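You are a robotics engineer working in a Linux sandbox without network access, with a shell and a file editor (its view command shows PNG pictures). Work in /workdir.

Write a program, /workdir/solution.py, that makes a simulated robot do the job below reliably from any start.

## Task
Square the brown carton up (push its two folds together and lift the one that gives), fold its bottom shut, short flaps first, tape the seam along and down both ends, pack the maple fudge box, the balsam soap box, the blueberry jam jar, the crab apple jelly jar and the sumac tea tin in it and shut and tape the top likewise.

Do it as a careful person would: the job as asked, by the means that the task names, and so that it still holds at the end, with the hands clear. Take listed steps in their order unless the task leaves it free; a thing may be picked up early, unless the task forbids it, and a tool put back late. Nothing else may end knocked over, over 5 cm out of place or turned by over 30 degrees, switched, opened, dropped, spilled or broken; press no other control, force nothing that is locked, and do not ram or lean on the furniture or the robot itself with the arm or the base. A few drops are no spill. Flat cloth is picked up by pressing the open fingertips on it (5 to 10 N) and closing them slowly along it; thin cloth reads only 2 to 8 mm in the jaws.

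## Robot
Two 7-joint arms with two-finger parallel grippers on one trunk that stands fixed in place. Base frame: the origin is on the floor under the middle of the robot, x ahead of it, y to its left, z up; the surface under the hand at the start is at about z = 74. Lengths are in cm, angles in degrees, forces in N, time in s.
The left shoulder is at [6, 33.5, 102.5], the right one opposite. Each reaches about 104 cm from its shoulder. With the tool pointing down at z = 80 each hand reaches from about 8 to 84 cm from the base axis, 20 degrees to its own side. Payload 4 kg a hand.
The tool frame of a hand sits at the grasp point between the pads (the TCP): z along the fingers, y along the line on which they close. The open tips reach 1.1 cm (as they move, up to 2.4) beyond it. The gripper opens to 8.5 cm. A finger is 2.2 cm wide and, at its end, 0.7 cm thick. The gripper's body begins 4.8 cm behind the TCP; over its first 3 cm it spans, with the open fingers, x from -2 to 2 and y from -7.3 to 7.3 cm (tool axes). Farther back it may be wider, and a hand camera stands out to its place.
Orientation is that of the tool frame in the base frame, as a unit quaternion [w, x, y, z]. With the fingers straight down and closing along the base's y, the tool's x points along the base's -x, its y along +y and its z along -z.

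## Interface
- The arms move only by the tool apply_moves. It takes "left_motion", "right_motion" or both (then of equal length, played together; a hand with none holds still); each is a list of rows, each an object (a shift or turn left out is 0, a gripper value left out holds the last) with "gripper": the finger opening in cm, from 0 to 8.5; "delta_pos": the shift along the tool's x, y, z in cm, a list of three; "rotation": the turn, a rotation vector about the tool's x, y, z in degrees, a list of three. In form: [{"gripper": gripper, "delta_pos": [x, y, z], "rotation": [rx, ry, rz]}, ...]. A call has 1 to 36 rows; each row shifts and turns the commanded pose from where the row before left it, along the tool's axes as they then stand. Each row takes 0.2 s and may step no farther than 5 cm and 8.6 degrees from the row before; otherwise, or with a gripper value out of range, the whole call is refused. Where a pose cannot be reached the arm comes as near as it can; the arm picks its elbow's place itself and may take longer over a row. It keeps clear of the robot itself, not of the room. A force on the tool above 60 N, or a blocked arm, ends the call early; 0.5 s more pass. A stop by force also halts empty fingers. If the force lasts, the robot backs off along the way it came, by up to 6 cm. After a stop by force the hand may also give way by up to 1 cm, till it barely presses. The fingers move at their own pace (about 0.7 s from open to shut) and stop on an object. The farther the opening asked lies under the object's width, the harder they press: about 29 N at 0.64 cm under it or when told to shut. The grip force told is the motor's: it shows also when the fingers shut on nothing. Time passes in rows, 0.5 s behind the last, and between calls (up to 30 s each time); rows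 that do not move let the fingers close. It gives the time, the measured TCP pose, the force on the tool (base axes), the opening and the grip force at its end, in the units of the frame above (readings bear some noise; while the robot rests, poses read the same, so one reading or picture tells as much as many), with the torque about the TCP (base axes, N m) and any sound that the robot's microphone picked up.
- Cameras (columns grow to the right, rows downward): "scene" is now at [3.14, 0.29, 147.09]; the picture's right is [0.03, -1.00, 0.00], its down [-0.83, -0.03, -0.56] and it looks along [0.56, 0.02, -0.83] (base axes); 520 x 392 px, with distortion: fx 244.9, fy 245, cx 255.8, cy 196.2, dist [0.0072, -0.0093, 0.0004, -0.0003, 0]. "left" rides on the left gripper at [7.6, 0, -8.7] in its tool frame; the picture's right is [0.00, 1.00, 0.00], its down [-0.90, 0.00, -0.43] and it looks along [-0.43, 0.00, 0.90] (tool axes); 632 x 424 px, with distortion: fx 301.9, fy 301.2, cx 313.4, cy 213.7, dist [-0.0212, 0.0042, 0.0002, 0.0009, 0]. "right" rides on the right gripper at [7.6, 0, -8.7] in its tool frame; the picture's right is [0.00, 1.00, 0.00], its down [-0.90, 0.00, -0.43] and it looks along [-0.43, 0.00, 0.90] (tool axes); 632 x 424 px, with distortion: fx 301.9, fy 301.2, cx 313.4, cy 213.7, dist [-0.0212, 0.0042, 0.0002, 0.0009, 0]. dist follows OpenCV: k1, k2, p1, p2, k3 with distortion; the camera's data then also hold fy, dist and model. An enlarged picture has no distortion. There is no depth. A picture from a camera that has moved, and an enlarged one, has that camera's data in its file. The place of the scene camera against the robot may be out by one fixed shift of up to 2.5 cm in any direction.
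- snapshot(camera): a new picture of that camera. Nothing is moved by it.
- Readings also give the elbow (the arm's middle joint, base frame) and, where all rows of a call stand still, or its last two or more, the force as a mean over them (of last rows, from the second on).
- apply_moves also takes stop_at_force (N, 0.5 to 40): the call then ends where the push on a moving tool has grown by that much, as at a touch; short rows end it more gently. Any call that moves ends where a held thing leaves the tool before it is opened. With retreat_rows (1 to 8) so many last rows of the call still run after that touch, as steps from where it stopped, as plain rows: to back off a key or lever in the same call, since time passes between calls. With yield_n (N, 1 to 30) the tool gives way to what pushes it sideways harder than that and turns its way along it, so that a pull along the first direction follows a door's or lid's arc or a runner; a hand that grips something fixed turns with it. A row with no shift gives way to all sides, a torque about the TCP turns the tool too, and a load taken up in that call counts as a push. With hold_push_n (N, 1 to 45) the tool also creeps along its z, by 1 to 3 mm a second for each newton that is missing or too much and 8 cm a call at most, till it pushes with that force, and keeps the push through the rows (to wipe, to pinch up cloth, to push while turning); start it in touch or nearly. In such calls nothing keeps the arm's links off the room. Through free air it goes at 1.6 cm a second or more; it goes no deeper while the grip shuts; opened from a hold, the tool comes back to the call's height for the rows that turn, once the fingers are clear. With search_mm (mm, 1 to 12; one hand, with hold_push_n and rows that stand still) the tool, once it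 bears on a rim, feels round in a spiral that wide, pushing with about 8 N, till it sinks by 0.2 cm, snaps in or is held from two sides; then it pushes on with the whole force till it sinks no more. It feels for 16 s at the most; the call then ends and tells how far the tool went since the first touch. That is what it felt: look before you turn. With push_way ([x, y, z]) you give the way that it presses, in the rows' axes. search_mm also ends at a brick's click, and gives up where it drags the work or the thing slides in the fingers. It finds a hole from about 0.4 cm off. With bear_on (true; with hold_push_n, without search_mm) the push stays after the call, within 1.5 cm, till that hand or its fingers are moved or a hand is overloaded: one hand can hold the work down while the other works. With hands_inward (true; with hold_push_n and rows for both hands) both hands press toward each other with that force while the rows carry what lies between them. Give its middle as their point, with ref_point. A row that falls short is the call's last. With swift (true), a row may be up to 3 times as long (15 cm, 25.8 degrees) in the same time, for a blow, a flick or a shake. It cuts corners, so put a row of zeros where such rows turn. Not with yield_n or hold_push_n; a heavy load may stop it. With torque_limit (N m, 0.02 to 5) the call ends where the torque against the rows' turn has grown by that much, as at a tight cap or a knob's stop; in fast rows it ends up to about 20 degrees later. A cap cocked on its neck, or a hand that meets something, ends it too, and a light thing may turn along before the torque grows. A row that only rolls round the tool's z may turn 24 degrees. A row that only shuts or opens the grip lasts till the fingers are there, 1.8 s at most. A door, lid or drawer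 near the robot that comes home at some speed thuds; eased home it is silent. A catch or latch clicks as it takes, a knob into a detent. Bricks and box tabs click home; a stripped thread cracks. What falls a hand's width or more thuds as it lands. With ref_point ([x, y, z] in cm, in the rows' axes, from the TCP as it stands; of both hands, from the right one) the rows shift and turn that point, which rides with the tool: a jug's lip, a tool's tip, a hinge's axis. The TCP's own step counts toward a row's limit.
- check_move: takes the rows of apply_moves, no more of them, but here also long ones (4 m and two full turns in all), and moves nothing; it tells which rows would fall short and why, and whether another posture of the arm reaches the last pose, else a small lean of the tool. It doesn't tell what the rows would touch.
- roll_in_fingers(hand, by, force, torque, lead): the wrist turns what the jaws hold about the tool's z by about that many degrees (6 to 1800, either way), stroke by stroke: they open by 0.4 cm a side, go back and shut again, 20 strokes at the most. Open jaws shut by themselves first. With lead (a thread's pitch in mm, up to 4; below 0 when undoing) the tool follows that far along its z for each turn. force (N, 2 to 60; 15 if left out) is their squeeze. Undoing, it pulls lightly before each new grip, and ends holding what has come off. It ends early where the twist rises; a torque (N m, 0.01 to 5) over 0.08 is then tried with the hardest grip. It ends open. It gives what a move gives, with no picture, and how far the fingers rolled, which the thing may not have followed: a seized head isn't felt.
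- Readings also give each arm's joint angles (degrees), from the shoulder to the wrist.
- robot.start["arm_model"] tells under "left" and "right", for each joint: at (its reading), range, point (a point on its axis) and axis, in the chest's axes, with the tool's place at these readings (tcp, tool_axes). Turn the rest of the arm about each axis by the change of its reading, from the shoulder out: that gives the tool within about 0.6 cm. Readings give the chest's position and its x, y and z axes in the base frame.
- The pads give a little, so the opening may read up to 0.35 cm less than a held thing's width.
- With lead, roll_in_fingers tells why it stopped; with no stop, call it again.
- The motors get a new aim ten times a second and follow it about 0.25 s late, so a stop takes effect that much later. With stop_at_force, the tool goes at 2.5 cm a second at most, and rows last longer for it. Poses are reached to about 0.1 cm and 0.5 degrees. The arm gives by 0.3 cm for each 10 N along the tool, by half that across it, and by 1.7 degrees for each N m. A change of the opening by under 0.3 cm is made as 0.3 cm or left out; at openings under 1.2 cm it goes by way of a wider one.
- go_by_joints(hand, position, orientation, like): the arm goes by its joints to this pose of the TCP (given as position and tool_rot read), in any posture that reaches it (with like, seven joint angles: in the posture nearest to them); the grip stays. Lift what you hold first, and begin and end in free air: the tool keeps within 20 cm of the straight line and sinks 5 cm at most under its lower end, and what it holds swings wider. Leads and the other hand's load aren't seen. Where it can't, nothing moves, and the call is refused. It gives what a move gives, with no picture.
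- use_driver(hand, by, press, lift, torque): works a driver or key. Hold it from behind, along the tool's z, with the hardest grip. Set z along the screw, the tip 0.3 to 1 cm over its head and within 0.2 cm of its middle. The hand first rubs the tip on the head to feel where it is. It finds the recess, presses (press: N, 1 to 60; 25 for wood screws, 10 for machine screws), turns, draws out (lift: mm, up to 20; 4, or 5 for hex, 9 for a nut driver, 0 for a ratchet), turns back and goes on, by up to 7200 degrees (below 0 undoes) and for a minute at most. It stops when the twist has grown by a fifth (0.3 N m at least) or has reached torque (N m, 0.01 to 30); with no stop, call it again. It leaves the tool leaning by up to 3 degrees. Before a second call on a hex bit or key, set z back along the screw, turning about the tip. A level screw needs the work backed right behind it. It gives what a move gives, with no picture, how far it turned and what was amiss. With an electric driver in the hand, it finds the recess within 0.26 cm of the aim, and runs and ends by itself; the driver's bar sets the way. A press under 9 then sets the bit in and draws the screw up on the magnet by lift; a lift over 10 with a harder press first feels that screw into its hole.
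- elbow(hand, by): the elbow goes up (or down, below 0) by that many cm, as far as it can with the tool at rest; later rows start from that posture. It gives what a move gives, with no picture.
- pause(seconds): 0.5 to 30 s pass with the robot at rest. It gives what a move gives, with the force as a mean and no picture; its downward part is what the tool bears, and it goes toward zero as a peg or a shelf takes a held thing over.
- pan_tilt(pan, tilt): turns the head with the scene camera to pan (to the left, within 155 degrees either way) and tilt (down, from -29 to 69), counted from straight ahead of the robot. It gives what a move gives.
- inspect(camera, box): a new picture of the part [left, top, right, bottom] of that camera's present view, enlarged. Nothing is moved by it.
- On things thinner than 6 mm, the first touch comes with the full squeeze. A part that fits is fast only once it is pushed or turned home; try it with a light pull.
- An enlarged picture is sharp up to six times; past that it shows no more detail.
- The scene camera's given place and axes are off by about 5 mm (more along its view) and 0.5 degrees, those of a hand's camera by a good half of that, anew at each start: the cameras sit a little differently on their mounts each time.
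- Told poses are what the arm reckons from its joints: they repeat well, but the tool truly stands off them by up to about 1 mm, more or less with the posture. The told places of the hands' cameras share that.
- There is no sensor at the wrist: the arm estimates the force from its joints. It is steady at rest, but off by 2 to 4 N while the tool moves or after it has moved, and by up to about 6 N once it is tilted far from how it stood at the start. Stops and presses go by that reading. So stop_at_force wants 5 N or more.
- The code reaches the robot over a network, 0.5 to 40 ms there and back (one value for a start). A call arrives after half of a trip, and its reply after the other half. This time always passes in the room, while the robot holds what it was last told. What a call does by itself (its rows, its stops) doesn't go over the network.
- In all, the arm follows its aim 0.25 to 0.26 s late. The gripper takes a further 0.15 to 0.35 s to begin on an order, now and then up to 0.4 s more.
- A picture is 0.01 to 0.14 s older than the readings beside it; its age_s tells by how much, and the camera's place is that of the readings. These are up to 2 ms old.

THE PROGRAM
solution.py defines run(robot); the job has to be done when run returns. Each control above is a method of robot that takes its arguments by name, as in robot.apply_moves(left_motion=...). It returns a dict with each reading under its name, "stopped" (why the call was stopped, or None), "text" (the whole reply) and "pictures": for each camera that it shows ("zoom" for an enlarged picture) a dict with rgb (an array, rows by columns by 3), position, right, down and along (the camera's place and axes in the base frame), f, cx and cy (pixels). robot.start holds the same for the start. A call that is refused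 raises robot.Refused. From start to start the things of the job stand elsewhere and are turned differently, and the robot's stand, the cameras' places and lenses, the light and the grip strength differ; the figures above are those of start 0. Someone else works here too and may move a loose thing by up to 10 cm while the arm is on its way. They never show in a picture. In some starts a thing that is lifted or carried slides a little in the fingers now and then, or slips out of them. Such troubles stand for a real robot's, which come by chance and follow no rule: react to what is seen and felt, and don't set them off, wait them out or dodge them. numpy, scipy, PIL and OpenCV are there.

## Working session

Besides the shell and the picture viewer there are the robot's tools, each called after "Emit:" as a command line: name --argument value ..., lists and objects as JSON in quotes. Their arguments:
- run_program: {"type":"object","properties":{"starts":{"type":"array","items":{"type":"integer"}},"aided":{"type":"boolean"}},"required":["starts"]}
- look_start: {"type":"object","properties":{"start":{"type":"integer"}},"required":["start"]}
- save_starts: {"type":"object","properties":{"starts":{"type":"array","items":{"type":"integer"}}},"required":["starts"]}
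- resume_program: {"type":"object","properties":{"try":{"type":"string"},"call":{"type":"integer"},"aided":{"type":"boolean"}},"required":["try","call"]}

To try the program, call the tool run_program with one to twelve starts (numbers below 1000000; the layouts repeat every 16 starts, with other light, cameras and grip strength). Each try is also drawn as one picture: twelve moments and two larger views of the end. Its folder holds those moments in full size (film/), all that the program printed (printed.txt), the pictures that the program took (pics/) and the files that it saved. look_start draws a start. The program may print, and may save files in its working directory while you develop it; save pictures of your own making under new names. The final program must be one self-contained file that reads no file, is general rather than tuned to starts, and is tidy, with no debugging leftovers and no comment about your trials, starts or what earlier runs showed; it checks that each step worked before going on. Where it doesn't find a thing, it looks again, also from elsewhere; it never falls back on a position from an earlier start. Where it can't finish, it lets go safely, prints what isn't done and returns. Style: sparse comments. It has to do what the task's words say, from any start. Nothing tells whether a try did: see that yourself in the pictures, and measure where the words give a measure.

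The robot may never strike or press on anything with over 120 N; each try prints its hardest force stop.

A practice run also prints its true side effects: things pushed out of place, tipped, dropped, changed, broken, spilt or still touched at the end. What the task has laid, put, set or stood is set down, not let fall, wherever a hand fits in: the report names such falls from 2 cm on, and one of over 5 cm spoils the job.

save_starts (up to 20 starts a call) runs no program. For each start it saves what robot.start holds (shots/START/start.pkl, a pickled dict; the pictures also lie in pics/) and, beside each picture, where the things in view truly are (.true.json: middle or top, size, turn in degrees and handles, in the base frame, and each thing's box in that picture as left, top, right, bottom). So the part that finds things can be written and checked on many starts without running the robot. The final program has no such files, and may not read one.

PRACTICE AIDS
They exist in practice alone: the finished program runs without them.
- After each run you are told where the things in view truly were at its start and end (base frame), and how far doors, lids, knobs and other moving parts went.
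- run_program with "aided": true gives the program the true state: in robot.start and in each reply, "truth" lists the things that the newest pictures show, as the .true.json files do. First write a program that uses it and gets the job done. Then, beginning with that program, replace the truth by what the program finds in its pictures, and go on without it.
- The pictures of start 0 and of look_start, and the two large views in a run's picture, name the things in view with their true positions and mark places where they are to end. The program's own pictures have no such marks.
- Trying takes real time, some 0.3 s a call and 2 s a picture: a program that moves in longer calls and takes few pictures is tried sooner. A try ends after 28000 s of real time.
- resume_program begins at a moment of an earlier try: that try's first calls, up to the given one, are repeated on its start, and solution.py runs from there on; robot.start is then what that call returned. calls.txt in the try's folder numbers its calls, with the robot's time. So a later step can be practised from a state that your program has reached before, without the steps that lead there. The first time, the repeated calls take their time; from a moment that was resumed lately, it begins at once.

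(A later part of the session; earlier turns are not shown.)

```bash
cd /workdir && sed -n 1,430p src/d_job.py
```

```text
def flap_axes(out, angle):
    """Along a flap of the wall that faces out, and its outer normal, when folded in by the angle."""
    return UP * cosd(angle) - out * sind(angle), out * cosd(angle) + UP * sind(angle)


class Body(namedtuple('Body', 'half depth below above rise upright')):
    """The carton between the hands: half its width and depth, its reach below and above the middle of its walls,
    the hands' height over that middle, and the roll at which it stands upright."""

    def corners(self, roll):
        return A([[s, 0, z] for s in (-self.depth, self.depth) for z in (-self.below, self.above)]) @ rot(Y, roll).T


class Job:
    def __init__(self, robot):
        self.hands = Hands(robot)
        self.eyes = Eyes(robot, self.hands)
        self.packed = {}
        self.gun_back = None

    def expect(self, holds, trouble, kind=Trouble):
        if not holds:
            raise kind(trouble)

    def retry(self, step):
        for _ in range(4):
            try:
                return step()
            except Miss as miss:
                print('Once more: %s.' % miss)
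                self.hands.back_off(*HANDS)
        return step()

    def expect_still(self, found, spot):
        self.expect(not found or found.near(spot, 2.2, 6), 'the carton has moved', Miss)

    def block(self, spot, half_s, half_l, top):
        self.hands.blocks['carton'] = at_height(spot.c, TABLE), rot(UP, spot.yaw), A([half_s, half_l, top - TABLE])

    def best(self, options):
        """Of options that map hands to paths, the one that the arms follow with the least strain."""
        costs = [sum(self.hands.cost(h, option[h]) for h in HANDS if h in option) + option.get('cost', 0)
                 for option in options]
        self.expect(np.isfinite(min(costs, default=np.inf)), 'the work is out of reach')
        return options[int(np.argmin(costs))]

    # The table

    def find_leaflet(self):
        self.leaflet = self.eyes.leaflet()
        if self.leaflet:
            axes = rot(UP, self.leaflet.yaw) @ rot(Y, 36)
            self.hands.blocks['leaflet'] = self.leaflet.at(-0.7) + axes[:, 2] * 16.4, axes, A([0.5, 21, 16.4])

    def find_goods(self):
        self.hands.park('left')
        self.goods = self.eyes.goods(self.goods)

    def find_carton(self):
        eyes, top = self.eyes, self.box.c[2] + FLAP
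        self.box = eyes.seek(lambda: eyes.sure(eyes.carton(self.box, HALF_LONG, HALF_WIDE, top), 0.42), 'the carton')
        self.block(self.box, HALF_LONG, HALF_WIDE, top)
        return self.box

    def survey(self):
        eyes = self.eyes
        self.hands.park(*HANDS)
        eyes.face(-5)
        self.find_leaflet()
        self.flat = eyes.seek(eyes.measure_cameras, 'the flat carton')
        self.block(self.flat, TALL / 2 + FLAP, (LONG + WIDE) / 2, TABLE + 1.3)
        self.find_leaflet()
        self.gun = eyes.seek(eyes.gun_from_above, 'the tape gun')
        self.goods = eyes.goods(GOODS)
        self.borders = eyes.borders([self.flat, *self.goods.values()])
        self.edge = self.borders[0].at(l=-12)[0]
        # The tape gun's whole way is in reach only along this line of places.
        nearest = np.clip(self.edge + 15.5, 40, 51)
        for x in np.linspace(max(47, nearest), nearest, 15):
            self.work = Spot([x, -10 + 0.95 * (49 - x), TABLE], 19.5 + 1.5 * (49 - x))
            if self.behind(Spot(at_height(self.work.c, ON_BOTTOM), self.work.yaw), np.clip(2 * (47 - x), 0, 10)) > 2:
                break

    def shift_needed(self):
        """How far the flat carton has to go to the left for the right hand to fit in beside the tape gun."""
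        corners = np.vstack([prism(circle(5.35, GUN_HUB), 0, 0), prism(oblong(6.4, 1.1), 0, 0), [GUN_ROLLER]])
        s, l, _ = self.flat.local(self.gun.c + corners @ rot(UP, self.gun.yaw).T).T
        return max(l[np.abs(s) < 7.5] + 26.5, default=0)

    def tube_spot(self):
        """Where the squared tube will lie: it is drawn into easy reach while it opens."""
        p = self.flat.at(l=8.5 - np.clip(self.flat.at(l=8.5)[1] + 20, 0, 15))
        p[0] = np.clip(p[0], 42, max(48, self.edge + 16))
        tube = Spot(p, self.flat.yaw - np.clip(self.flat.yaw, -14, 14))
        room = self.hands.from_blocks(A([tube.at(TALL / 2 + FLAP, l) for l in (-13, 13)]), 'leaflet').min()
        return Spot(tube.at(-np.clip(2.5 - room, 0, 6)), tube.yaw)

    def room_left(self, p):
        """How far points lie from all that the carton and the low fingers will sweep."""
        tube, work, ahead = self.tube_spot(), self.work, Spot(self.work.c, 0)
        flat = Spot(self.flat.at(l=max(0, self.shift_needed())), self.flat.yaw)
        gaps = [outside(p, Spot(flat.at(l=22), flat.yaw), 6.5, 3.5),
                norm((p - tube.at(-12, 13))[..., :2]) - 9, norm((p - work.c)[..., :2]) - 17,
                outside(p, ahead, 18, HALF_LONG + 1.5), outside(p, Spot(ahead.at(2.5, 19.5), 0), 3, 4.5),
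                outside(p, work, HALF_LONG, HALF_WIDE) - 7]
        gaps += [outside(p, tube.toward(end, t), 15, HALF_LONG + 1.5)
                 for end in (ahead, Spot(flat.at(l=7), flat.yaw)) for t in np.linspace(0, 1, 5)]
        return np.min(gaps, axis=0)

    def in_the_way(self, name):
        length, width, _ = GOODS[name]
        spot = self.goods[name]
        rim = [spot.at(s * length / 2, l * width / 2) for s in (-1, 1) for l in (-1, 1)]
        return self.room_left(A(rim)).min() if length > width else self.room_left(spot.c) - width / 2

    def free_places(self, name):
        """Where a good can stand out of the way, the nearest places first."""
        length = GOODS[name][0]
        p = A([[x, y, TABLE] for x in np.arange(self.edge + 7, 72) for y in range(-5, 50)])
        gaps = [self.room_left(p) - 1.5 - 0.6 * length, outside(p, self.flat, 13.5, 20.5) - 2 - 0.6 * length,
                19 - np.abs(norm(p[:, :2] - [6, 33.5]) - 46)]
        gaps += [side.local(p)[:, 0] - 2.5 - 0.6 * length for side in self.borders]
        gaps += [from_good(p, other, spot) - 4.5 - length / 2 for other, spot in self.goods.items() if other != name]
        if self.leaflet:
            gaps.append(outside(p, Spot(self.leaflet.at(10), self.leaflet.yaw), 10, 21) - 9)
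        room = np.min(gaps, axis=0)
        self.expect(room.max() > -1.5, 'no free place for the ' + name)
        order = np.argsort(norm(p - self.goods[name].c) + 30 * np.maximum(0, 0.5 - room))
        return p[order][room[order] > min(room.max(), 0) - 1]

    def make_room(self):
        for _ in range(10):
            name = min(self.goods, key=self.in_the_way)
            if self.in_the_way(name) < 0:
                self.set_aside(name)
                continue
            self.find_goods()
            if min(map(self.in_the_way, self.goods)) > -0.7:
                return
        raise Trouble('the goods stay in the way')

    # The goods

    def grasp_height(self, name):
        return 3.4 if GOODS[name][2] > 5 else 2.65

    def crowding(self, name, pose):
        """A cost for want of room round the open hand."""
        (p, R), half = pose, GOODS[name][1] / 2
        fingers = [[x, side * (half + y), z, 0] for side in (-1, 1)
                   for x, y, z in ((-1.1, 2, 1.5), (1.1, 2, 1.5), (-1.9, 4, -2.2), (1.9, 4, -2.2))]
        balls = np.vstack([fingers, HAND_BALLS[5:]])
        low = p + balls[:, :3] @ R.T
        room = [(np.maximum(from_good(low, other, spot), low[:, 2] - TABLE - GOODS[other][2]) - balls[:, 3]).min()
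                for other, spot in self.goods.items() if other != name]
        room += [self.hands.room_at(shifted(pose, UP * height)) for height in (0, 8)]
        return 3 * max(0, 1.5 - min(room)) ** 2

    def grasps(self, name, lean, onward):
        """Ways to look at a good from above, to take it and to carry it onward."""
        spot = self.goods[name]
        poses = [(at_height(spot.c, TABLE + self.grasp_height(name)), leaning(frame(spot.yaw + turn)[0], lean))
                 for turn in range(0, 360, 180 if 'box' in name else 30)]
        for pose in sorted(poses, key=lambda pose: self.crowding(name, pose) + 0.1 * pose[1][0, 0])[:6]:
            yield {'left': [shifted(pose, UP * 17), pose, shifted(pose, UP * 9)] + onward(pose),
                   'cost': self.crowding(name, pose)}

    def standing_up(self, name):
        """The same for a round good on its side: taken from its lid's end, it is turned up about the closing line."""
        spot, (_, width, height) = self.goods[name], GOODS[name]
        places = self.free_places(name)[::15][:15] + UP * (height / 2 + 0.9)

        def awkward(end):
            stretch = norm(end[0] - end[1][:, 2] * 31 - self.hands.arm['left'].point[1])
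            return self.crowding(name, end) + ((stretch - 52) / 15) ** 2 + norm(end[0] - spot.c) / 30

        for lean in (35, 22, 6):
            pose = spot.at(0.9, 0, width / 2 + 0.4), leaning(spot.s, lean)
            look = pose[0] + UP * 17, leaning(spot.s, 6)
            ends = [(p, leaning(frame(yaw)[0], max(lean - 90, -68))) for p in places for yaw in range(0, 360, 30)]
            for end in sorted(ends, key=awkward)[:10:2]:
                yield {'left': [look, pose, shifted(pose, UP * 9)] + self.down_to(end),
                       'cost': self.crowding(name, pose) + awkward(end) - lean / 20}

    def down_to(self, pose):
        return [shifted(pose, UP * height) for height in (9, 5.5, -0.4)]

    def pick(self, name, lean, onward):
        """Takes a good and gives its way onward, or None after a miss. One that has fallen over is stood up first."""
        hands, width = self.hands, GOODS[name][1]
        for _ in range(6):
            spot = self.goods[name]
            path = self.best(list(self.standing_up(name) if spot.lying else self.grasps(name, lean, onward)))['left']
            hands.travel('left', path, gap=8.5)
            found = self.eyes.good(name, self.goods)
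            if not found:
                break
            self.goods[name] = found
            if found.lying != spot.lying or not found.near(spot, 3, 15):
                continue
            pose = path[1][0] + found.c - spot.c, rot(UP, found.yaw - spot.yaw) @ path[1][1]
            hands.go(left=shifted(pose, UP * 8), grip={'left': width + 2})
            if hands.move(left=pose, step=1.5, stop_at_force=12):
                hands.grip(left=width - 0.5)
            if not hands.holds('left') or abs(hands.gap('left') - width) > 0.5:
                hands.grip(left=width + 2)
                hands.go(left=shifted(hands.aim['left'], UP * 10))
                break
            way = [shifted(pose, UP * 9)] + path[3:]
            if not spot.lying:
                return way
            if not self.put_down(name, way):
                break
        return None

    def place(self, name, over, down):
        """Carries a good over and feels its way down. What cannot be set down there goes back to where it stood."""
        hands, (_, width, height) = self.hands, GOODS[name]
        start, there = hands.aim['left'], False
        if hands.move(left=over + down[:1], laden=True):
            # A good that has slid in the fingers touches down early.
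            there = hands.feel_down('left', down[1:]) < min(5.4, height - 0.2) and hands.holds('left')
            if there or not hands.holds('left'):
                hands.grip(left=width + 1)
            up = [pose for pose in down[::-1] if pose[0][2] > hands.aim['left'][0][2] + 1]
            hands.move(left=up or down[0], step=2)
        if hands.holds('left'):
            level = max(hands.aim['left'][0][2] + 2, over[-1][0][2])
            hands.move(left=[(at_height(p, level), R) for p, R in (hands.aim['left'], start)], laden=True)
            hands.feel_down('left', [shifted(start, -UP * 0.4)])
            hands.grip(left=width + 1.5)
            hands.go(left=shifted(hands.aim['left'], UP * 10))
        return there

    def put_down(self, name, way):
        there = self.place(name, way[:2], way[2:])
        if there:
            self.hands.go(left=shifted(way[-1], UP * 11))
            self.goods[name] = Spot(at_height(way[-1][0], TABLE), self.goods[name].yaw)
        return there

    def set_aside(self, name):
        def onward(pose):
            return self.down_to((self.free_places(name)[0] + UP * self.grasp_height(name), pose[1]))

        way = self.pick(name, 12, onward)
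        if not (way and self.put_down(name, way)):
            self.find_goods()

    def put_in(self, name, s, l, side, lean):
        """s and l are the place along and across the seam; the camera's side and the lean keep the hand inside."""
        box = self.find_carton()
        if not box.near(self.work, 3, 8):
            box = self.retry(lambda: self.take_by_flap(lambda box: []))
            self.let_flap_go()
            self.hands.park('right')
        inward = frame(box.yaw + side)[0]
        floor = TABLE + CARD + (0.4 if abs(s) > 3 else 0)
        end, rim = at_height(box.at(s, l), floor + self.grasp_height(name)), ON_BOTTOM + FLAP - floor
        down = [(end + inward * shy + UP * height, leaning(inward, lean * part)) for shy, height, part in (
            (2, rim + 4, 0.2), (1.5, rim - 3, 0.5), (0, 8, 1), (0, -0.4, 1))]

        def onward(pose):
            high = at_height(pose[0], down[0][0][2]) - X * max(0, pose[0][0] - 60) * 0.5
            return [(high, pose[1])] + down

        way = self.pick(name, lean, onward)
        if way:
            there = self.place(name, way[:2], down)
            if norm(self.hands.aim['left'][0] - down[0][0]) > 2:
                self.hands.travel('left', down[:1])
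            self.hands.grip(left=8.5)
            found = self.eyes.in_carton(name, box, self.packed)
            if found or there:
                self.packed[name] = found or Spot(end, box.yaw)
                del self.goods[name]
        self.hands.park('left')

    def pack(self):
        """The boxes go to the ends, where the short flaps dip in, and the tall things across the middle."""
        slots = ((-7.25, 0, 0, 12), (7.75, 0, 180, 12), (1.0, 0, 180, 12), (-1.0, -5.4, 90, 22), (-1.0, 5.4, -90, 22))
        for name, slot in zip(GOODS, slots):
            for _ in range(5):
                self.put_in(name, *slot)
                if name in self.packed:
                    break
                self.find_goods()
            self.expect(name in self.packed, 'the %s is not packed' % name)

    # Squaring the carton up

    def shift_flat(self, by):
        hands, flat = self.hands, self.flat
        down = touching(flat.at(z=1.1), UP, leaning(-flat.l, 10), 8.5)
        slid = shifted(down, flat.l * by - UP * 0.7)
        hands.travel('right', [shifted(down, UP * 12), down, slid], gap=8.5)
        hands.go(right=shifted(down, UP * 0.3), step=2)
        hands.bear('right', 10)
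        hands.go(right=shifted(hands.aim['right'], flat.l * by), step=0.5, hold_push_n=10)
        hands.lift_off('right', 4)
        hands.park('right')
        self.flat = self.eyes.seek(self.eyes.flat_from_above, 'the flat carton')

    def square(self):
        hands, gap = self.hands, 5.0

        def edge(p, out, lean):
            R = leaning(out, lean)
            return p - R[:, 2] * tip_reach(gap) + R[:, 0] * 1.1, R

        def fingers(angle, push, rise=0.0):
            """The fingertips' inner edges lie in the two folds, pushed together by a little more than fits."""
            flat, tube = self.flat, self.tube_spot()
            bottom = Spot(flat.at(l=8.5), flat.yaw).toward(tube, 1 - cosd(angle))
            lean = np.interp(angle, [50, 90], [9, 20])
            l = bottom.l
            left = bottom.at(0, 12 - push + np.interp(angle, [50, 90], [0, 0.4]), 0.42 + 2.2 * (sind(lean) - sind(9)))
            right = bottom.at(0, -12 - WIDE * cosd(angle) + push, 0.38 + WIDE * sind(angle) + rise)
            return {'left': edge(left, l, lean), 'right': edge(right, -l, np.interp(angle, [0, 60], [15, 20]))}

        def through(*stages):
            return {h: [stage[h] for stage in stages] for h in HANDS}

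        def above(by):
            return {h: (p + (UP - X * np.clip(p[0] / 20 - 3, 0, 0.6) * (by > 5)) * by, R)
                    for h, (p, R) in fingers(2, -1).items()}

        def come():
            found = self.eyes.seek(self.eyes.flat_from_above, 'the flat carton')
            if not found.near(self.flat, 1, 2):
                self.flat = found
                self.block(self.flat, TALL / 2 + FLAP, (LONG + WIDE) / 2, TABLE + 1.3)
                self.make_room()
            if self.shift_needed() > 0.5:
                self.shift_flat(self.shift_needed())
            plan = through(above(17), above(0), fingers(45, 0), fingers(90, 0))
            for hand in HANDS:
                hands.travel(hand, plan[hand], gap=8.5)
            found = self.eyes.flat(self.flat)
            self.expect(found and found.near(self.flat, 1.5, 4), 'the carton has moved', Miss)
            self.flat = found
            hands.go(**above(2.5), grip={h: gap for h in HANDS})
            self.expect(hands.move(**above(0), step=0.8, stop_at_force=10), 'a hand came down on the carton', Miss)
            self.expect_still(self.eyes.flat_from_above(), self.flat)

        self.retry(come)
        free = {h: hands.force(h) for h in HANDS}

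        def pushing():
            return sum(SIDE[h] * (hands.force(h) - free[h]) @ self.flat.l for h in HANDS) / 2

        hands.go(**through(fingers(2, 0.3), fingers(2, 0.3, 1.5), fingers(2, 0.9, 1.5)), step=0.35)
        preload = [8, 15, 30, 60, 90], [0.9, 0.75, 0.4, 0.2, 0.15]
        hands.go(**through(*(fingers(a, np.interp(a, *preload)) for a in range(10, 36, 5))), step=0.7)
        self.expect(1 < pushing() < 17, 'the carton does not open')
        hands.go(**through(*(fingers(a, np.interp(a, *preload)) for a in range(40, 91, 5))), step=1.2)
        tube = self.tube_spot()
        self.tube = Spot(tube.at(z=HALF_WIDE), tube.yaw)

    def lock(self):
        """Folds the left short flap of the bottom in, which keeps the tube square, while the right hand holds it."""
        hands, tube = self.hands, self.tube
        top = tube.c[2] + HALF_WIDE
        self.block(tube, TALL / 2 + FLAP, HALF_LONG, top)

        def on_top(l, side, height, gap):
            return touching(tube.at(0, l, HALF_WIDE + height), UP, leaning(side * tube.l, 20), gap)

        def press(hand, l, gap, newtons):
            hands.go(**{hand: [on_top(l, SIDE[hand], 2.5, gap), on_top(l, SIDE[hand], 0.3, gap)]}, step=2,
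                     grip={hand: gap})
            height = hands.bear(hand, newtons) - on_top(l, SIDE[hand], 0, gap)[0][2]
            self.expect(abs(height) < 1, 'the carton is not squared')

        hands.go(right=shifted(hands.aim['right'], -UP * 0.5), step=0.3)
        corner = hands.aim['right'][0][2]
        hands.move(right=hands.aim['right'], rest=5, hold_push_n=14, bear_on=True)
        hands.settle('right')
        self.expect(hands.pose('right')[0][2] > corner - 1.5, 'the carton slipped from the right hand')
        p, R = hands.aim['left']
        hands.go(left=[(p + tube.l * 2, R), (p + tube.l * 4 + UP * 19, R)], step=2.5)
        press('left', 10, 5, 10)
        p, R = hands.pose('right')
        hands.go(right=(p - R[:, 2] * 3, R), step=1)
        hands.settle('right')
        press('right', -1, 7, 17)
        hands.lift_off('left')
        hands.go(left=on_top(19, 1, 5, 5), grip={'left': 0})

        def finger(angle, heading):
            along = -tube.s * cosd(angle) - tube.l * sind(angle)
            n = tube.l * cosd(angle) - tube.s * sind(angle)
            w, pitch = np.interp(angle, [0, 120], heading), np.interp(angle, [0, 30, 90], [48, 45, 28])
            level = tube.s * sind(w) - tube.l * cosd(w)
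            R = tool(level * cosd(pitch) - UP * sind(pitch), np.cross(level, UP))
            return touching(tube.at(-4.7, LONG / 2, -3.6) + along * 6.3 + n * CARD, n, R, 0)

        options = []
        for heading, last, cost in (((25, 60), 125, 0), ((10, 45), 112, 0.5), ((0, 35), 105, 1)):
            fold = [finger(a, heading) for a in np.linspace(-12, last, 14)]
            near = shifted(fold[0], tube.l * 3 + UP * 4)
            options.append({'left': [shifted(near, tube.l * 2 + tube.s * 4 + UP * 13), near] + fold, 'cost': cost})
        path = self.best(options)['left']
        hands.travel('left', path)
        hands.go(left=path[1:], step=2, rest=3)
        hands.go(left=path[-2::-1], step=3)
        hands.lift_off('right', 4)

    # Turning the carton over between both hands

    def clamp(self, body, spot, roll, tilt, lift, apart):
        """Both hands on the walls that face left and right. They rock on their fingertips' edges as they tilt."""
        middle = at_height(spot.c, TABLE + lift - body.corners(roll)[:, 2].min())
        axes, poses = rot(UP, spot.yaw) @ rot(Y, roll), {}
        for hand in HANDS:
            n = Y * SIDE[hand]
            R = tool(-n * cosd(tilt) - UP * sind(tilt), n * sind(tilt) - UP * cosd(tilt))
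            face = n * (body.half + apart) + UP * body.rise + np.sign(tilt) * 1.1 * (UP + R[:, 0])
            poses[hand] = middle + axes @ (face - R[:, 2] * tip_reach(6)), axes @ R
        return poses

    def roll_plan(self, body, start, done, roll, yaw, end_yaw, cost):
        """Stages are the carton's spot and roll, the hands' tilt, the lift and the hands' distance from the walls."""
        def tilt(angle):
            return np.interp(abs(angle), [0, 60, 120, 180], [30, 0, 0, -30])

        middle, end = Spot([self.work.c[0], -11, TABLE], yaw), Spot(self.work.c, end_yaw)
        first, squeeze = 2 * tilt(done), -0.7
```

```bash
cd /workdir && sed -n 431,845p src/d_job.py
```

```text
        stages = [(start, done, first, lift, apart) for lift, apart in ((10, 4), (0, 2.5), (0, squeeze))]
        stages += [(start.toward(middle, t), done, first * (1 - t / 2), 1.5, squeeze) for t in np.linspace(0, 1, 6)]
        stages += [(middle, a, tilt(a), 1.5, squeeze) for a in np.linspace(done, roll, abs(roll - done) // 10 + 1)[1:]]
        stages += [(middle.toward(end, t), roll, tilt(roll), 1.5, squeeze) for t in (0.33, 0.67, 1)]
        stages += [(end, roll, tilt(roll), lift, apart) for lift, apart in ((-0.05, squeeze), (0, 2), (4, 6))]
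        poses = [self.clamp(body, *stage) for stage in stages]
        return {'stages': stages, 'cost': cost, **{h: [pose[h] for pose in poses] for h in HANDS}}

    def find_resting(self, body, spot, rolls):
        """The carton's spot and which of the rolls it rests at, or None."""
        found = []
        for roll in rolls:
            s, _, z = body.corners(roll).T
            outline = np.ptp(s) / 2, body.half, TABLE + np.ptp(z)
            prior = Spot(at_height(spot.at(s.mean()), TABLE - z.min()), spot.yaw)
            hull, score = self.eyes.carton(prior, *outline, lying=(roll - body.upright) % 180 != 0)
            found.append((score, roll, hull, Spot(hull.at(-s.mean()), hull.yaw), outline))
        score, roll, hull, spot, outline = max(found, key=lambda f: f[0])
        if score < 0.38:
            return None
        self.block(hull, *outline)
        return spot, roll

    def roll_over(self, body, spot, ends):
        """Where the carton slips out on the way, the hands take it again as it has come to rest."""
        hands, rolls = self.hands, [0]

        def attempt():
            nonlocal spot, rolls
            spot, done = self.eyes.seek(lambda: self.find_resting(body, spot, rolls), 'the carton')
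            if abs(done) == ends[0][0]:
                return
            plan = self.best([self.roll_plan(body, spot, done, *end) for end in ends if done * end[0] >= 0])

            def part(a, b):
                return {h: plan[h][a:b] for h in HANDS}

            for hand in HANDS:
                hands.travel(hand, plan[hand], gap=6)
            self.expect(hands.move(**part(1, 2), step=2.5, stop_at_force=14), 'a hand came down on the carton', Miss)
            found = self.find_resting(body, spot, [done])
            self.expect_still(found and found[0], spot)
            free = {h: hands.force(h) for h in HANDS}
            hands.go(**part(2, 3), step=0.6, rest=1)
            pressing = min(SIDE[h] * (hands.force(h) - free[h]) @ spot.l for h in HANDS)
            self.expect(pressing > 4, 'the hands missed the carton', Miss)
            whole = (hands.move(**part(3, -3), step=2, turn=5, laden=True)
                     and hands.move(**part(-3, -2), step=0.5, rest=1, laden=True))
            reached = -1 if whole else np.argmin([steps(hands.aim['left'], pose, 0.5, 2) for pose in plan['left']])
            spot, roll = plan['stages'][reached][:2]
            rolls = [rest for rest in range(-180, 181, 90) if abs(rest - roll) < 62]
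            for apart, lift, step in ((2.7, 0, 0.6), (4, 4, 3.5)):
                hands.go(**{h: shifted(hands.aim[h], spot.l * SIDE[h] * apart + UP * lift) for h in HANDS},
                         step=step, grip={h: 6 for h in HANDS})
            self.block(spot, 14, body.half, TABLE + np.ptp(body.corners(roll)[:, 2]))
            self.expect(whole, 'the carton slipped from the hands', Miss)

        self.retry(attempt)
        return spot

    def stand_up(self):
        body = Body(HALF_LONG, TALL / 2 + FLAP, HALF_WIDE, HALF_WIDE, 1.5, 90)
        spot = self.roll_over(body, self.tube, [(90, yaw, yaw, 0) for yaw in (0, -10)])
        self.box = Spot(at_height(spot.c, ON_FLAPS), spot.yaw + 90)

    def turn_over(self):
        body = Body(HALF_WIDE, HALF_LONG, TALL / 2 + FLAP + 0.1, TALL / 2 + CARD / 2, -2, 0)
        yaws = (self.work.yaw, 0), (self.work.yaw - 7, 0.5), (5, 2)
        spot = self.roll_over(body, self.box, [(roll, 5, *yaw) for roll in (180, -180) for yaw in yaws])
        self.box = Spot(at_height(spot.c, ON_BOTTOM), spot.yaw)
        self.hands.park(*HANDS)

    # Folding the flaps

    def take_by_flap(self, after):
        """The right hand pinches a long flap and draws the carton to its working place."""
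        hands, box = self.hands, self.find_carton()
        goal = Spot(at_height(self.work.c, box.c[2]), self.work.yaw)
        if box.near(goal, 1.2, 2.5):
            goal = box
        options = []
        for side in (1, -1):
            spots = [box.toward(goal, t) for t in np.linspace(0, 1, 9)]
            drag = [(spot.at(0, -8.67, 4.9), leaning(side * spot.s, 0)) for spot in spots]
            options.append({'right': [shifted(drag[0], UP * 7.5)] + drag + [shifted(drag[-1], UP * 7)] + after(goal)})
        path = self.best(options)['right']
        hands.travel('right', path, gap=6)
        self.expect(hands.move(right=path[1], step=1.5, stop_at_force=8), 'a hand came down on the flap', Miss)
        hands.grip(right=0)
        self.expect(0.15 < hands.gap('right') < 0.8, 'the right hand missed the flap', Miss)
        self.expect(hands.move(right=path[2:10], step=2, turn=5, laden=True), 'the flap slipped', Miss)
        self.box = goal
        self.expect(self.find_carton().near(goal, 1.5, 4), 'the carton has moved', Miss)
        return self.box

    def let_flap_go(self):
        self.hands.grip(right=2.5)
        self.hands.go(right=shifted(self.hands.aim['right'], UP * 7), step=2.5)

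    def shut(self):
        """Short flaps first. Ends with the left hand holding both long flaps down at the near end."""
        hands = self.hands

        def on_edge(box, angle, lift=0.0):
            """Pressing on the flap's edge folds it without pushing the light carton away."""
            along, n = flap_axes(-box.l, angle)
            R, reach = leaning(-box.l, 25), FLAP - np.interp(angle, [15, 45], [0.35, 0.1])
            if angle <= 55:
                return box.at(3, -8.67, lift) + along * reach - R[:, 2] * tip_reach(6), R
            return touching(box.at(3, -8.67, lift) + along * 6.8 + n * CARD / 2, n, R, 6)

        def right_flap(box):
            return [on_edge(box, 0, 2.5)] + [on_edge(box, a) for a in (0, 25, 50, 70, 90)]

        hands.park(*HANDS)
        box = self.retry(lambda: self.take_by_flap(right_flap))

        def short_flap(end):
            R, poses = leaning(-box.s, 10 + 10 * end), []
            for angle in np.linspace(-15, 135 if self.packed and end < 0 else 138, 11):
                along, n = flap_axes(end * box.s, angle)
                poses.append(touching(box.at(end * LONG / 2, 2.2, -0.4) + along * 6.8 + n * CARD, n, R, 0))
            high = box.c[2] + FLAP + 4
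            return [(at_height(poses[0][0], high), R)] + poses + [(at_height(poses[-1][0], high), R)]

        def on_tips(lift):
            return touching(box.at(0, 4.5, lift - 0.3), UP, leaning(box.l, 0), 8.5)

        def astride(angle, lift=0.0):
            along, n = flap_axes(box.l, angle)
            p = box.at(-8.5, 8.67 - 3.5, lift) + along * np.interp(angle, [30, 90], [6.8, 5.17]) + n * CARD / 2
            return touching(p, UP, leaning(-box.s, 30), 7)

        far, near = short_flap(1), short_flap(-1)
        passing = (box.at(0, 4.5, FLAP + 4), leaning(-box.s, 10))
        left_flap = [astride(-12, 4.5)] + [astride(a) for a in range(-12, 91, 6)]
        hands.travel('left', far + near + [on_tips(12), on_tips(0), on_tips(12)] + left_flap
                     + self.aside(box, astride(90)), gap=0)
        hands.go(left=far[1:-1], step=2, rest=2)
        hands.go(left=[far[-1], passing, near[0]])
        hands.go(left=near[1:-1], step=2, rest=2)
        hands.go(left=[near[-1], on_tips(12)])
        hands.go(left=on_tips(5), grip={'left': 8.5}, rest=3)
        hands.go(left=on_tips(0), step=1.2)

        self.let_flap_go()
        hands.go(right=on_edge(box, 0, 2.5), grip={'right': 6})
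        hands.go(right=[on_edge(box, a) for a in range(0, 51, 5)], step=0.7)
        hands.go(left=[on_tips(12), left_flap[0]], grip={'left': 7})
        hands.go(right=[on_edge(box, a) for a in range(60, 91, 10)], step=1)
        level = hands.bear('right', 18) - on_edge(box, 90)[0][2]
        self.expect(abs(level) < 0.8, 'the right long flap is not down')
        hands.go(left=left_flap[1:], step=1.2)
        level = hands.bear('left', 20) - astride(90)[0][2]
        self.expect(abs(level) < 0.8, 'the left long flap is not down')
        hands.lift_off('right')
        hands.go(right=shifted(hands.aim['right'], UP * 5 - box.l * 8))
        self.block(box, HALF_LONG, HALF_WIDE, box.c[2] + 0.3)

    def aside(self, box, pose):
        """From astride the seam to the left long flap, out of the tape gun's way."""
        press = touching(box.at(0, 6.8, CARD / 2), UP, leaning(box.l, 26), 5)
        return [shifted(pose, UP * 4), (pose[0] + UP * 5 + box.l * 9, between(pose, press, 0.5)[1]),
                shifted(press, UP * 4 + box.l * 3), shifted(press, UP * 0.4)]

    # Taping

    def gun_pose(self, origin, axes):
        return origin + axes @ GUN_GRASP, axes @ leaning(X, 0)

    def roller_at(self, p, n, way, pitch, cant=0):
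        """The roller touches p on a face with the normal n and rolls along way; pitch 0 is nose straight in."""
        axes = np.column_stack([-n, -way, np.cross(n, way)]) @ rot(X, cant) @ rot(UP, -pitch)
        return self.gun_pose(p + n * 1.2 - axes @ GUN_ROLLER, axes)

    def on_far(self, box, depth, below, pitch, cant):
        return self.roller_at(box.at(HALF_LONG - depth, 0, CARD / 2 - below), box.s, UP, pitch, cant)

    def behind(self, box, cant):
        """The room between the right wrist and the leaflet while the tape is set on the far wall."""
        p, R = self.on_far(box, -1.2, TAIL, -88, cant)
        return self.hands.from_blocks(p - R[:, 2] * 31, 'leaflet') - 5

    def cant(self, box):
        """Steering the roller a little lifts the wrist away from the leaflet."""
        return next((cant for cant in range(0, 12, 2) if self.behind(box, cant) > 1.5), 12)

    def raising(self, gun, turn, end):
        """The grip cannot bear the gun lying flat, so it is tipped up with its nose on the table."""
        ring = A([[cosd(a), sind(a), 0] for a in range(0, 360, 15)])
        hull = np.vstack([GUN_ROLLER + 1.2 * ring - 2.5 * UP, at_height(GUN_HUB, -2.5) + 5.35 * ring,
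                          [[5, -2.4, -2.8], [5, 3.2, -2.8], [21.5, -3.6, -2.8], [22.5, -2, -2.8]]])
        start, poses = gun.at(GUN_GRASP[0]), []
        for t in np.linspace(0, 1, 9):
            axes = rot(UP, gun.yaw + turn * t) @ rot([1, 0.5, 0], 62 * t)
            origin = start + (end - start) * t - axes @ GUN_GRASP
            poses.append(self.gun_pose(at_height(origin, TABLE - (hull @ axes.T)[:, 2].min()), axes))
        return poses

    def gun_ways(self, gun, box):
        """Ways to take the gun up to the far end of the seam, to lay the tape and to come back."""
        top = box.at(z=CARD / 2)
        far, near, s = top + box.s * HALF_LONG, top - box.s * HALF_LONG, box.s
        ready = self.on_far(box, -1.4, -2, -88, self.cant(box))
        seam = [self.on_far(box, 1, TAIL, -88, self.cant(box)), self.roller_at(far, UP, -s, -20),
                self.roller_at(near, UP, -s, -30), self.roller_at(near - s * 1.6 - UP * TAIL, -s, -UP, 12),
                self.roller_at(near - s * 4 + UP * 5, -s, -UP, 45)]
        for turn in (-30, -50, -70):
            for back in (0, 10):
                grasp = gun.at(GUN_GRASP[0])
                end = A([min(grasp[0], 48) - back * 0.5, np.clip(grasp[1], -60, -50), 0])
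                tip = self.raising(gun, turn - gun.yaw + 5, end)
                hang = shifted(tip[-1], UP * 5)
                beside = self.roller_at(top - box.l * 17 - s * 2 + UP * 2, UP, -s, 0)
                beside = beside[0], rot(UP, -25) @ beside[1]
                there = [hang, beside]
                yield {'right': [shifted(tip[0], UP * 20)] + tip + there + [ready] + seam + (tip + there)[::-1],
                       'tip': tip, 'there': there}

    def watch_gun(self):
        slip = self.eyes.gun_in_hand()
        if slip is not None:
            self.slip = slip - self.as_taken
        return slip is not None and np.all(np.abs(self.slip) < [3, 1, 3, 20])

    def carry_gun(self, poses, step=0.8, turn=4):
        """Moves the gun as if it sat in the fingers just as it was taken."""
        def made_up_for(pose):
            axes = pose[1] @ leaning(X, 0).T
            hub, axes = pose[0] + axes @ (GUN_HUB - GUN_GRASP), axes @ rot(Y, -self.slip[3])
            return self.gun_pose(hub - axes @ (GUN_HUB + self.slip[:3]), axes)

        if not self.hands.move(right=[made_up_for(pose) for pose in poses], step=step, turn=turn, laden=True):
            self.expect(self.hands.holds('right'), 'the tape gun slipped out', Miss)
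            raise Trouble('the tape gun is held up: %s' % (self.hands.now['stopped'] or 'out of reach'))

    def slide_gun_home(self):
        """A tape gun that has slipped out is slid back to its place, and turned only once it is clear of the carton."""
        hands, home = self.hands, self.gun_home

        def ways(gun):
            turn, middle = wrap(home.yaw - gun.yaw), A([8.5, 0, 0])
            for by in (turn, turn - 360 * np.sign(turn)):
                for side in (1, -1):
                    slide = []
                    for t in np.linspace(0, 1, 13):
                        axes = rot(UP, gun.yaw + by * max(0, 1.5 * t - 0.5))
                        p = gun.at(*middle) + (home.at(*middle) - gun.at(*middle)) * min(1, 1.5 * t)
                        slide.append((p + axes @ (GUN_GRASP - middle), axes @ leaning(side * X, 0)))
                    yield {'right': [shifted(slide[0], UP * 20)] + slide, 'cost': abs(by) / 90 - side}

        path = self.best(list(ways(self.gun)))['right']
        hands.travel('right', path, gap=6.5)
        gun = self.eyes.gun(self.gun) or self.gun
        path = min(ways(gun), key=lambda way: sum(steps(way['right'][k], path[k], 1, 5) for k in (0, 7)))['right']
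        hands.go(right=shifted(path[1], UP * 7))
        self.expect(hands.move(right=path[1], step=1.5, stop_at_force=12), 'a hand came down on the gun', Miss)
        hands.grip(right=0)
        self.expect(1.7 < hands.gap('right') < 2.6, 'the right hand missed the tape gun', Miss)
        self.expect(hands.move(right=path[2:], step=1.5, turn=6, laden=True), 'the tape gun does not slide', Miss)
        hands.grip(right=6.5)
        hands.go(right=shifted(path[-1], UP * 12))
        self.gun, self.gun_back = home, None

    def take_gun(self):
        hands, before = self.hands, self.gun
        hands.travel('right', self.best(list(self.gun_ways(before, self.box)))['right'], gap=6.5)
        self.gun = self.eyes.gun(before) or before
        self.expect(self.gun is not before and self.gun.near(before, 3, 10), 'the tape gun has moved', Miss)
        plan = min(self.gun_ways(self.gun, self.box),
                   key=lambda way: hands.arm['right'].follow(way['right'], hands.joints('right')[None])[0])
        hands.go(right=shifted(plan['tip'][0], UP * 7))
        self.expect(hands.move(right=plan['tip'][0], step=1.5, stop_at_force=12), 'a hand came down on the gun', Miss)
        hands.grip(right=0)
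        self.as_taken, self.slip = self.eyes.gun_in_hand(), np.zeros(4)
        taken = 1.7 < hands.gap('right') < 2.6 and self.as_taken is not None and norm(self.as_taken[:3]) < 1.2
        self.expect(taken, 'the right hand missed the tape gun', Miss)
        self.gun_home, self.gun_back = self.gun, plan['there'][:1] + plan['tip'][::-1]
        self.beside = plan['there'][1]
        self.carry_gun(plan['tip'][1:], 2, 8)
        self.carry_gun(plan['there'], 3, 8)

    def put_gun_back(self):
        self.watch_gun()
        self.carry_gun(self.gun_back[:1], 3, 8)
        self.watch_gun()
        self.carry_gun(self.gun_back[1:], 2, 8)
        self.gun, self.gun_back = self.gun_home, None

    def feel_wall(self, pose_at, twist):
        """Brings the roller to a wall until the gun twists that much; tells how far in from its expected place."""
        hands, across = self.hands, self.box.l
        free = hands.torque('right') @ across
        for depth in np.arange(-1.0, 1.9, 0.3):
            self.carry_gun([pose_at(depth)], 3)
            grown = (hands.torque('right') @ across - free) / twist
            if grown > 1:
                return depth - min(0.35 * (grown - 1), 0.3)
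        return 1.0

    def lay_tape(self, firmer):
        """Up the far wall, along the seam and down the near wall. True if the tape was heard to run all the way."""
        hands, box = self.hands, self.box
        s, top, cant = box.s, box.at(z=CARD / 2), self.cant(box)
        far, near = top + s * HALF_LONG, top - s * HALF_LONG

        def runs(poses, step):
            hands.heard = ''
            self.carry_gun(poses, step)
            return 'rip' in hands.heard

        def on_far(depth, below=TAIL):
            return self.on_far(box, depth, below, -88, cant)

        def on_top(along, pitch, depth=0.65):
            return self.roller_at(top + s * along - UP * (depth + firmer), UP, -s, pitch)

        def on_near(depth, below=1.5, pitch=12):
            return self.roller_at(near + s * depth - UP * below, -s, -UP, pitch)

        self.carry_gun([on_far(-1.4, -2)], 3, 8)
        self.watch_gun()
        self.carry_gun([on_far(-1.3)], 2)
        wall = self.feel_wall(on_far, -0.35)
        # The fingers give under the roller's push, so the push has to deepen on the way.
        deep = wall + firmer
        if not runs([on_far(deep + 1.1), on_far(deep + 1.35, TAIL - 1), self.on_far(box, deep + 2, 0, -84, 0)], 0.7):
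            self.carry_gun([on_far(-1.4, -2), self.beside], 3, 8)
            return False
        corner = far - s * (wall - 0.1)
        self.carry_gun([self.roller_at(corner - n * np.interp(a, [0, 90], [1.7, 0.65]), n, way, -84 + a * 0.7)
                        for a in range(15, 91, 15) for way, n in [flap_axes(s, a)]])
        self.watch_gun()
        along = runs([on_top(3, -20)], 0.8)
        if abs(box.local(hands.pose('left')[0])[1]) < 5.5:
            aside = self.aside(box, hands.pose('left'))
            hands.lift_off('left', 4)
            hands.go(left=aside[1:], grip={'left': 5})
            hands.bear('left', 22)
        self.watch_gun()
        end = -HALF_LONG - wall + 0.1
        along &= runs([on_top(-5, -22), on_top(end, -28), on_top(end - 1, -30, 0.5)], 0.8)
        self.carry_gun([on_near(-wall - 1.6, -0.6, 50), on_near(-wall - 1.6, -0.6)], 0.8, 6)
        self.watch_gun()
        self.carry_gun([on_near(-wall - 1.5)])
        deep = self.feel_wall(lambda depth: on_near(depth - wall), 0.22) - wall + firmer
        down = runs([on_near(deep + 0.4), on_near(deep + 0.75, TAIL)], 0.5)
        # Drawing the gun away parts the tape.
        self.carry_gun([on_near(deep - 1.5, TAIL, 20), on_near(deep - 2.5, 1, 35), on_near(deep - 3, -5, 45)], 1.5, 6)
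        self.carry_gun([self.beside], 3, 8)
        return along and down

    def tape(self):
        hands, heard, seen, passes = self.hands, False, False, 0
        for _ in range(7):
            try:
                if self.gun_back:
                    self.slide_gun_home()
                if not heard and passes < 3:
                    self.take_gun()
                    while not heard and passes < 3 and self.watch_gun():
                        heard = self.lay_tape(0.15 * passes)
                        passes += 1
                    self.put_gun_back()
            except Miss as miss:
                print('Once more: %s.' % miss)
            hands.grip(right=5)
            hands.back_off('right')
            if not self.gun_back and (heard or passes == 3):
                seen = self.eyes.taped(self.box)
                if seen or passes == 3:
                    break
                print('Once more: the tape does not show all the way.')
                heard = False
            self.gun = self.eyes.seek(self.eyes.gun_from_above, 'the tape gun')
        hands.lift_off('left', 4)
        hands.go(left=shifted(hands.aim['left'], self.box.l * 8 + UP * 4))
        hands.park('left')
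        self.expect(heard or seen, 'the tape does not take')
        self.expect(not self.gun_back, 'the tape gun is not put back')

    def let_go(self):
        """Puts the tape gun down if it is held, and takes the hands away."""
        hands = self.hands
        try:
            if self.gun_back and hands.holds('right'):
                hands.settle('right')
                hands.move(right=[shifted(hands.aim['right'], UP * 4)], step=1, laden=True)
                self.carry_gun([self.beside], 2)
                self.put_gun_back()
                hands.grip(right=5)
            hands.back_off(*HANDS)
        except (Trouble, hands.robot.Refused) as trouble:
            print('The hands stay where they are: %s.' % trouble)

    def steps(self):
        return [('finding the things', self.survey), ('making room', self.make_room),
                ('squaring the carton up', self.square), ('folding the first short flap', self.lock),
                ('standing the carton up', self.stand_up), ('shutting the bottom', self.shut),
                ('taping the bottom', self.tape), ('turning the carton over', self.turn_over),
                ('packing', self.pack), ('shutting the top', self.shut), ('taping the top', self.tape)]


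def run(robot):
    job = Job(robot)
    steps = job.steps()
    for i, (name, step) in enumerate(steps):
        try:
            step()
        except Exception as trouble:
            print('Stopped while %s: %s.' % (name, trouble))
            print('Not done: %s.' % ', '.join(name for name, _ in steps[i:]))
            job.let_go()
            return
    print('The carton is packed and taped.')
```

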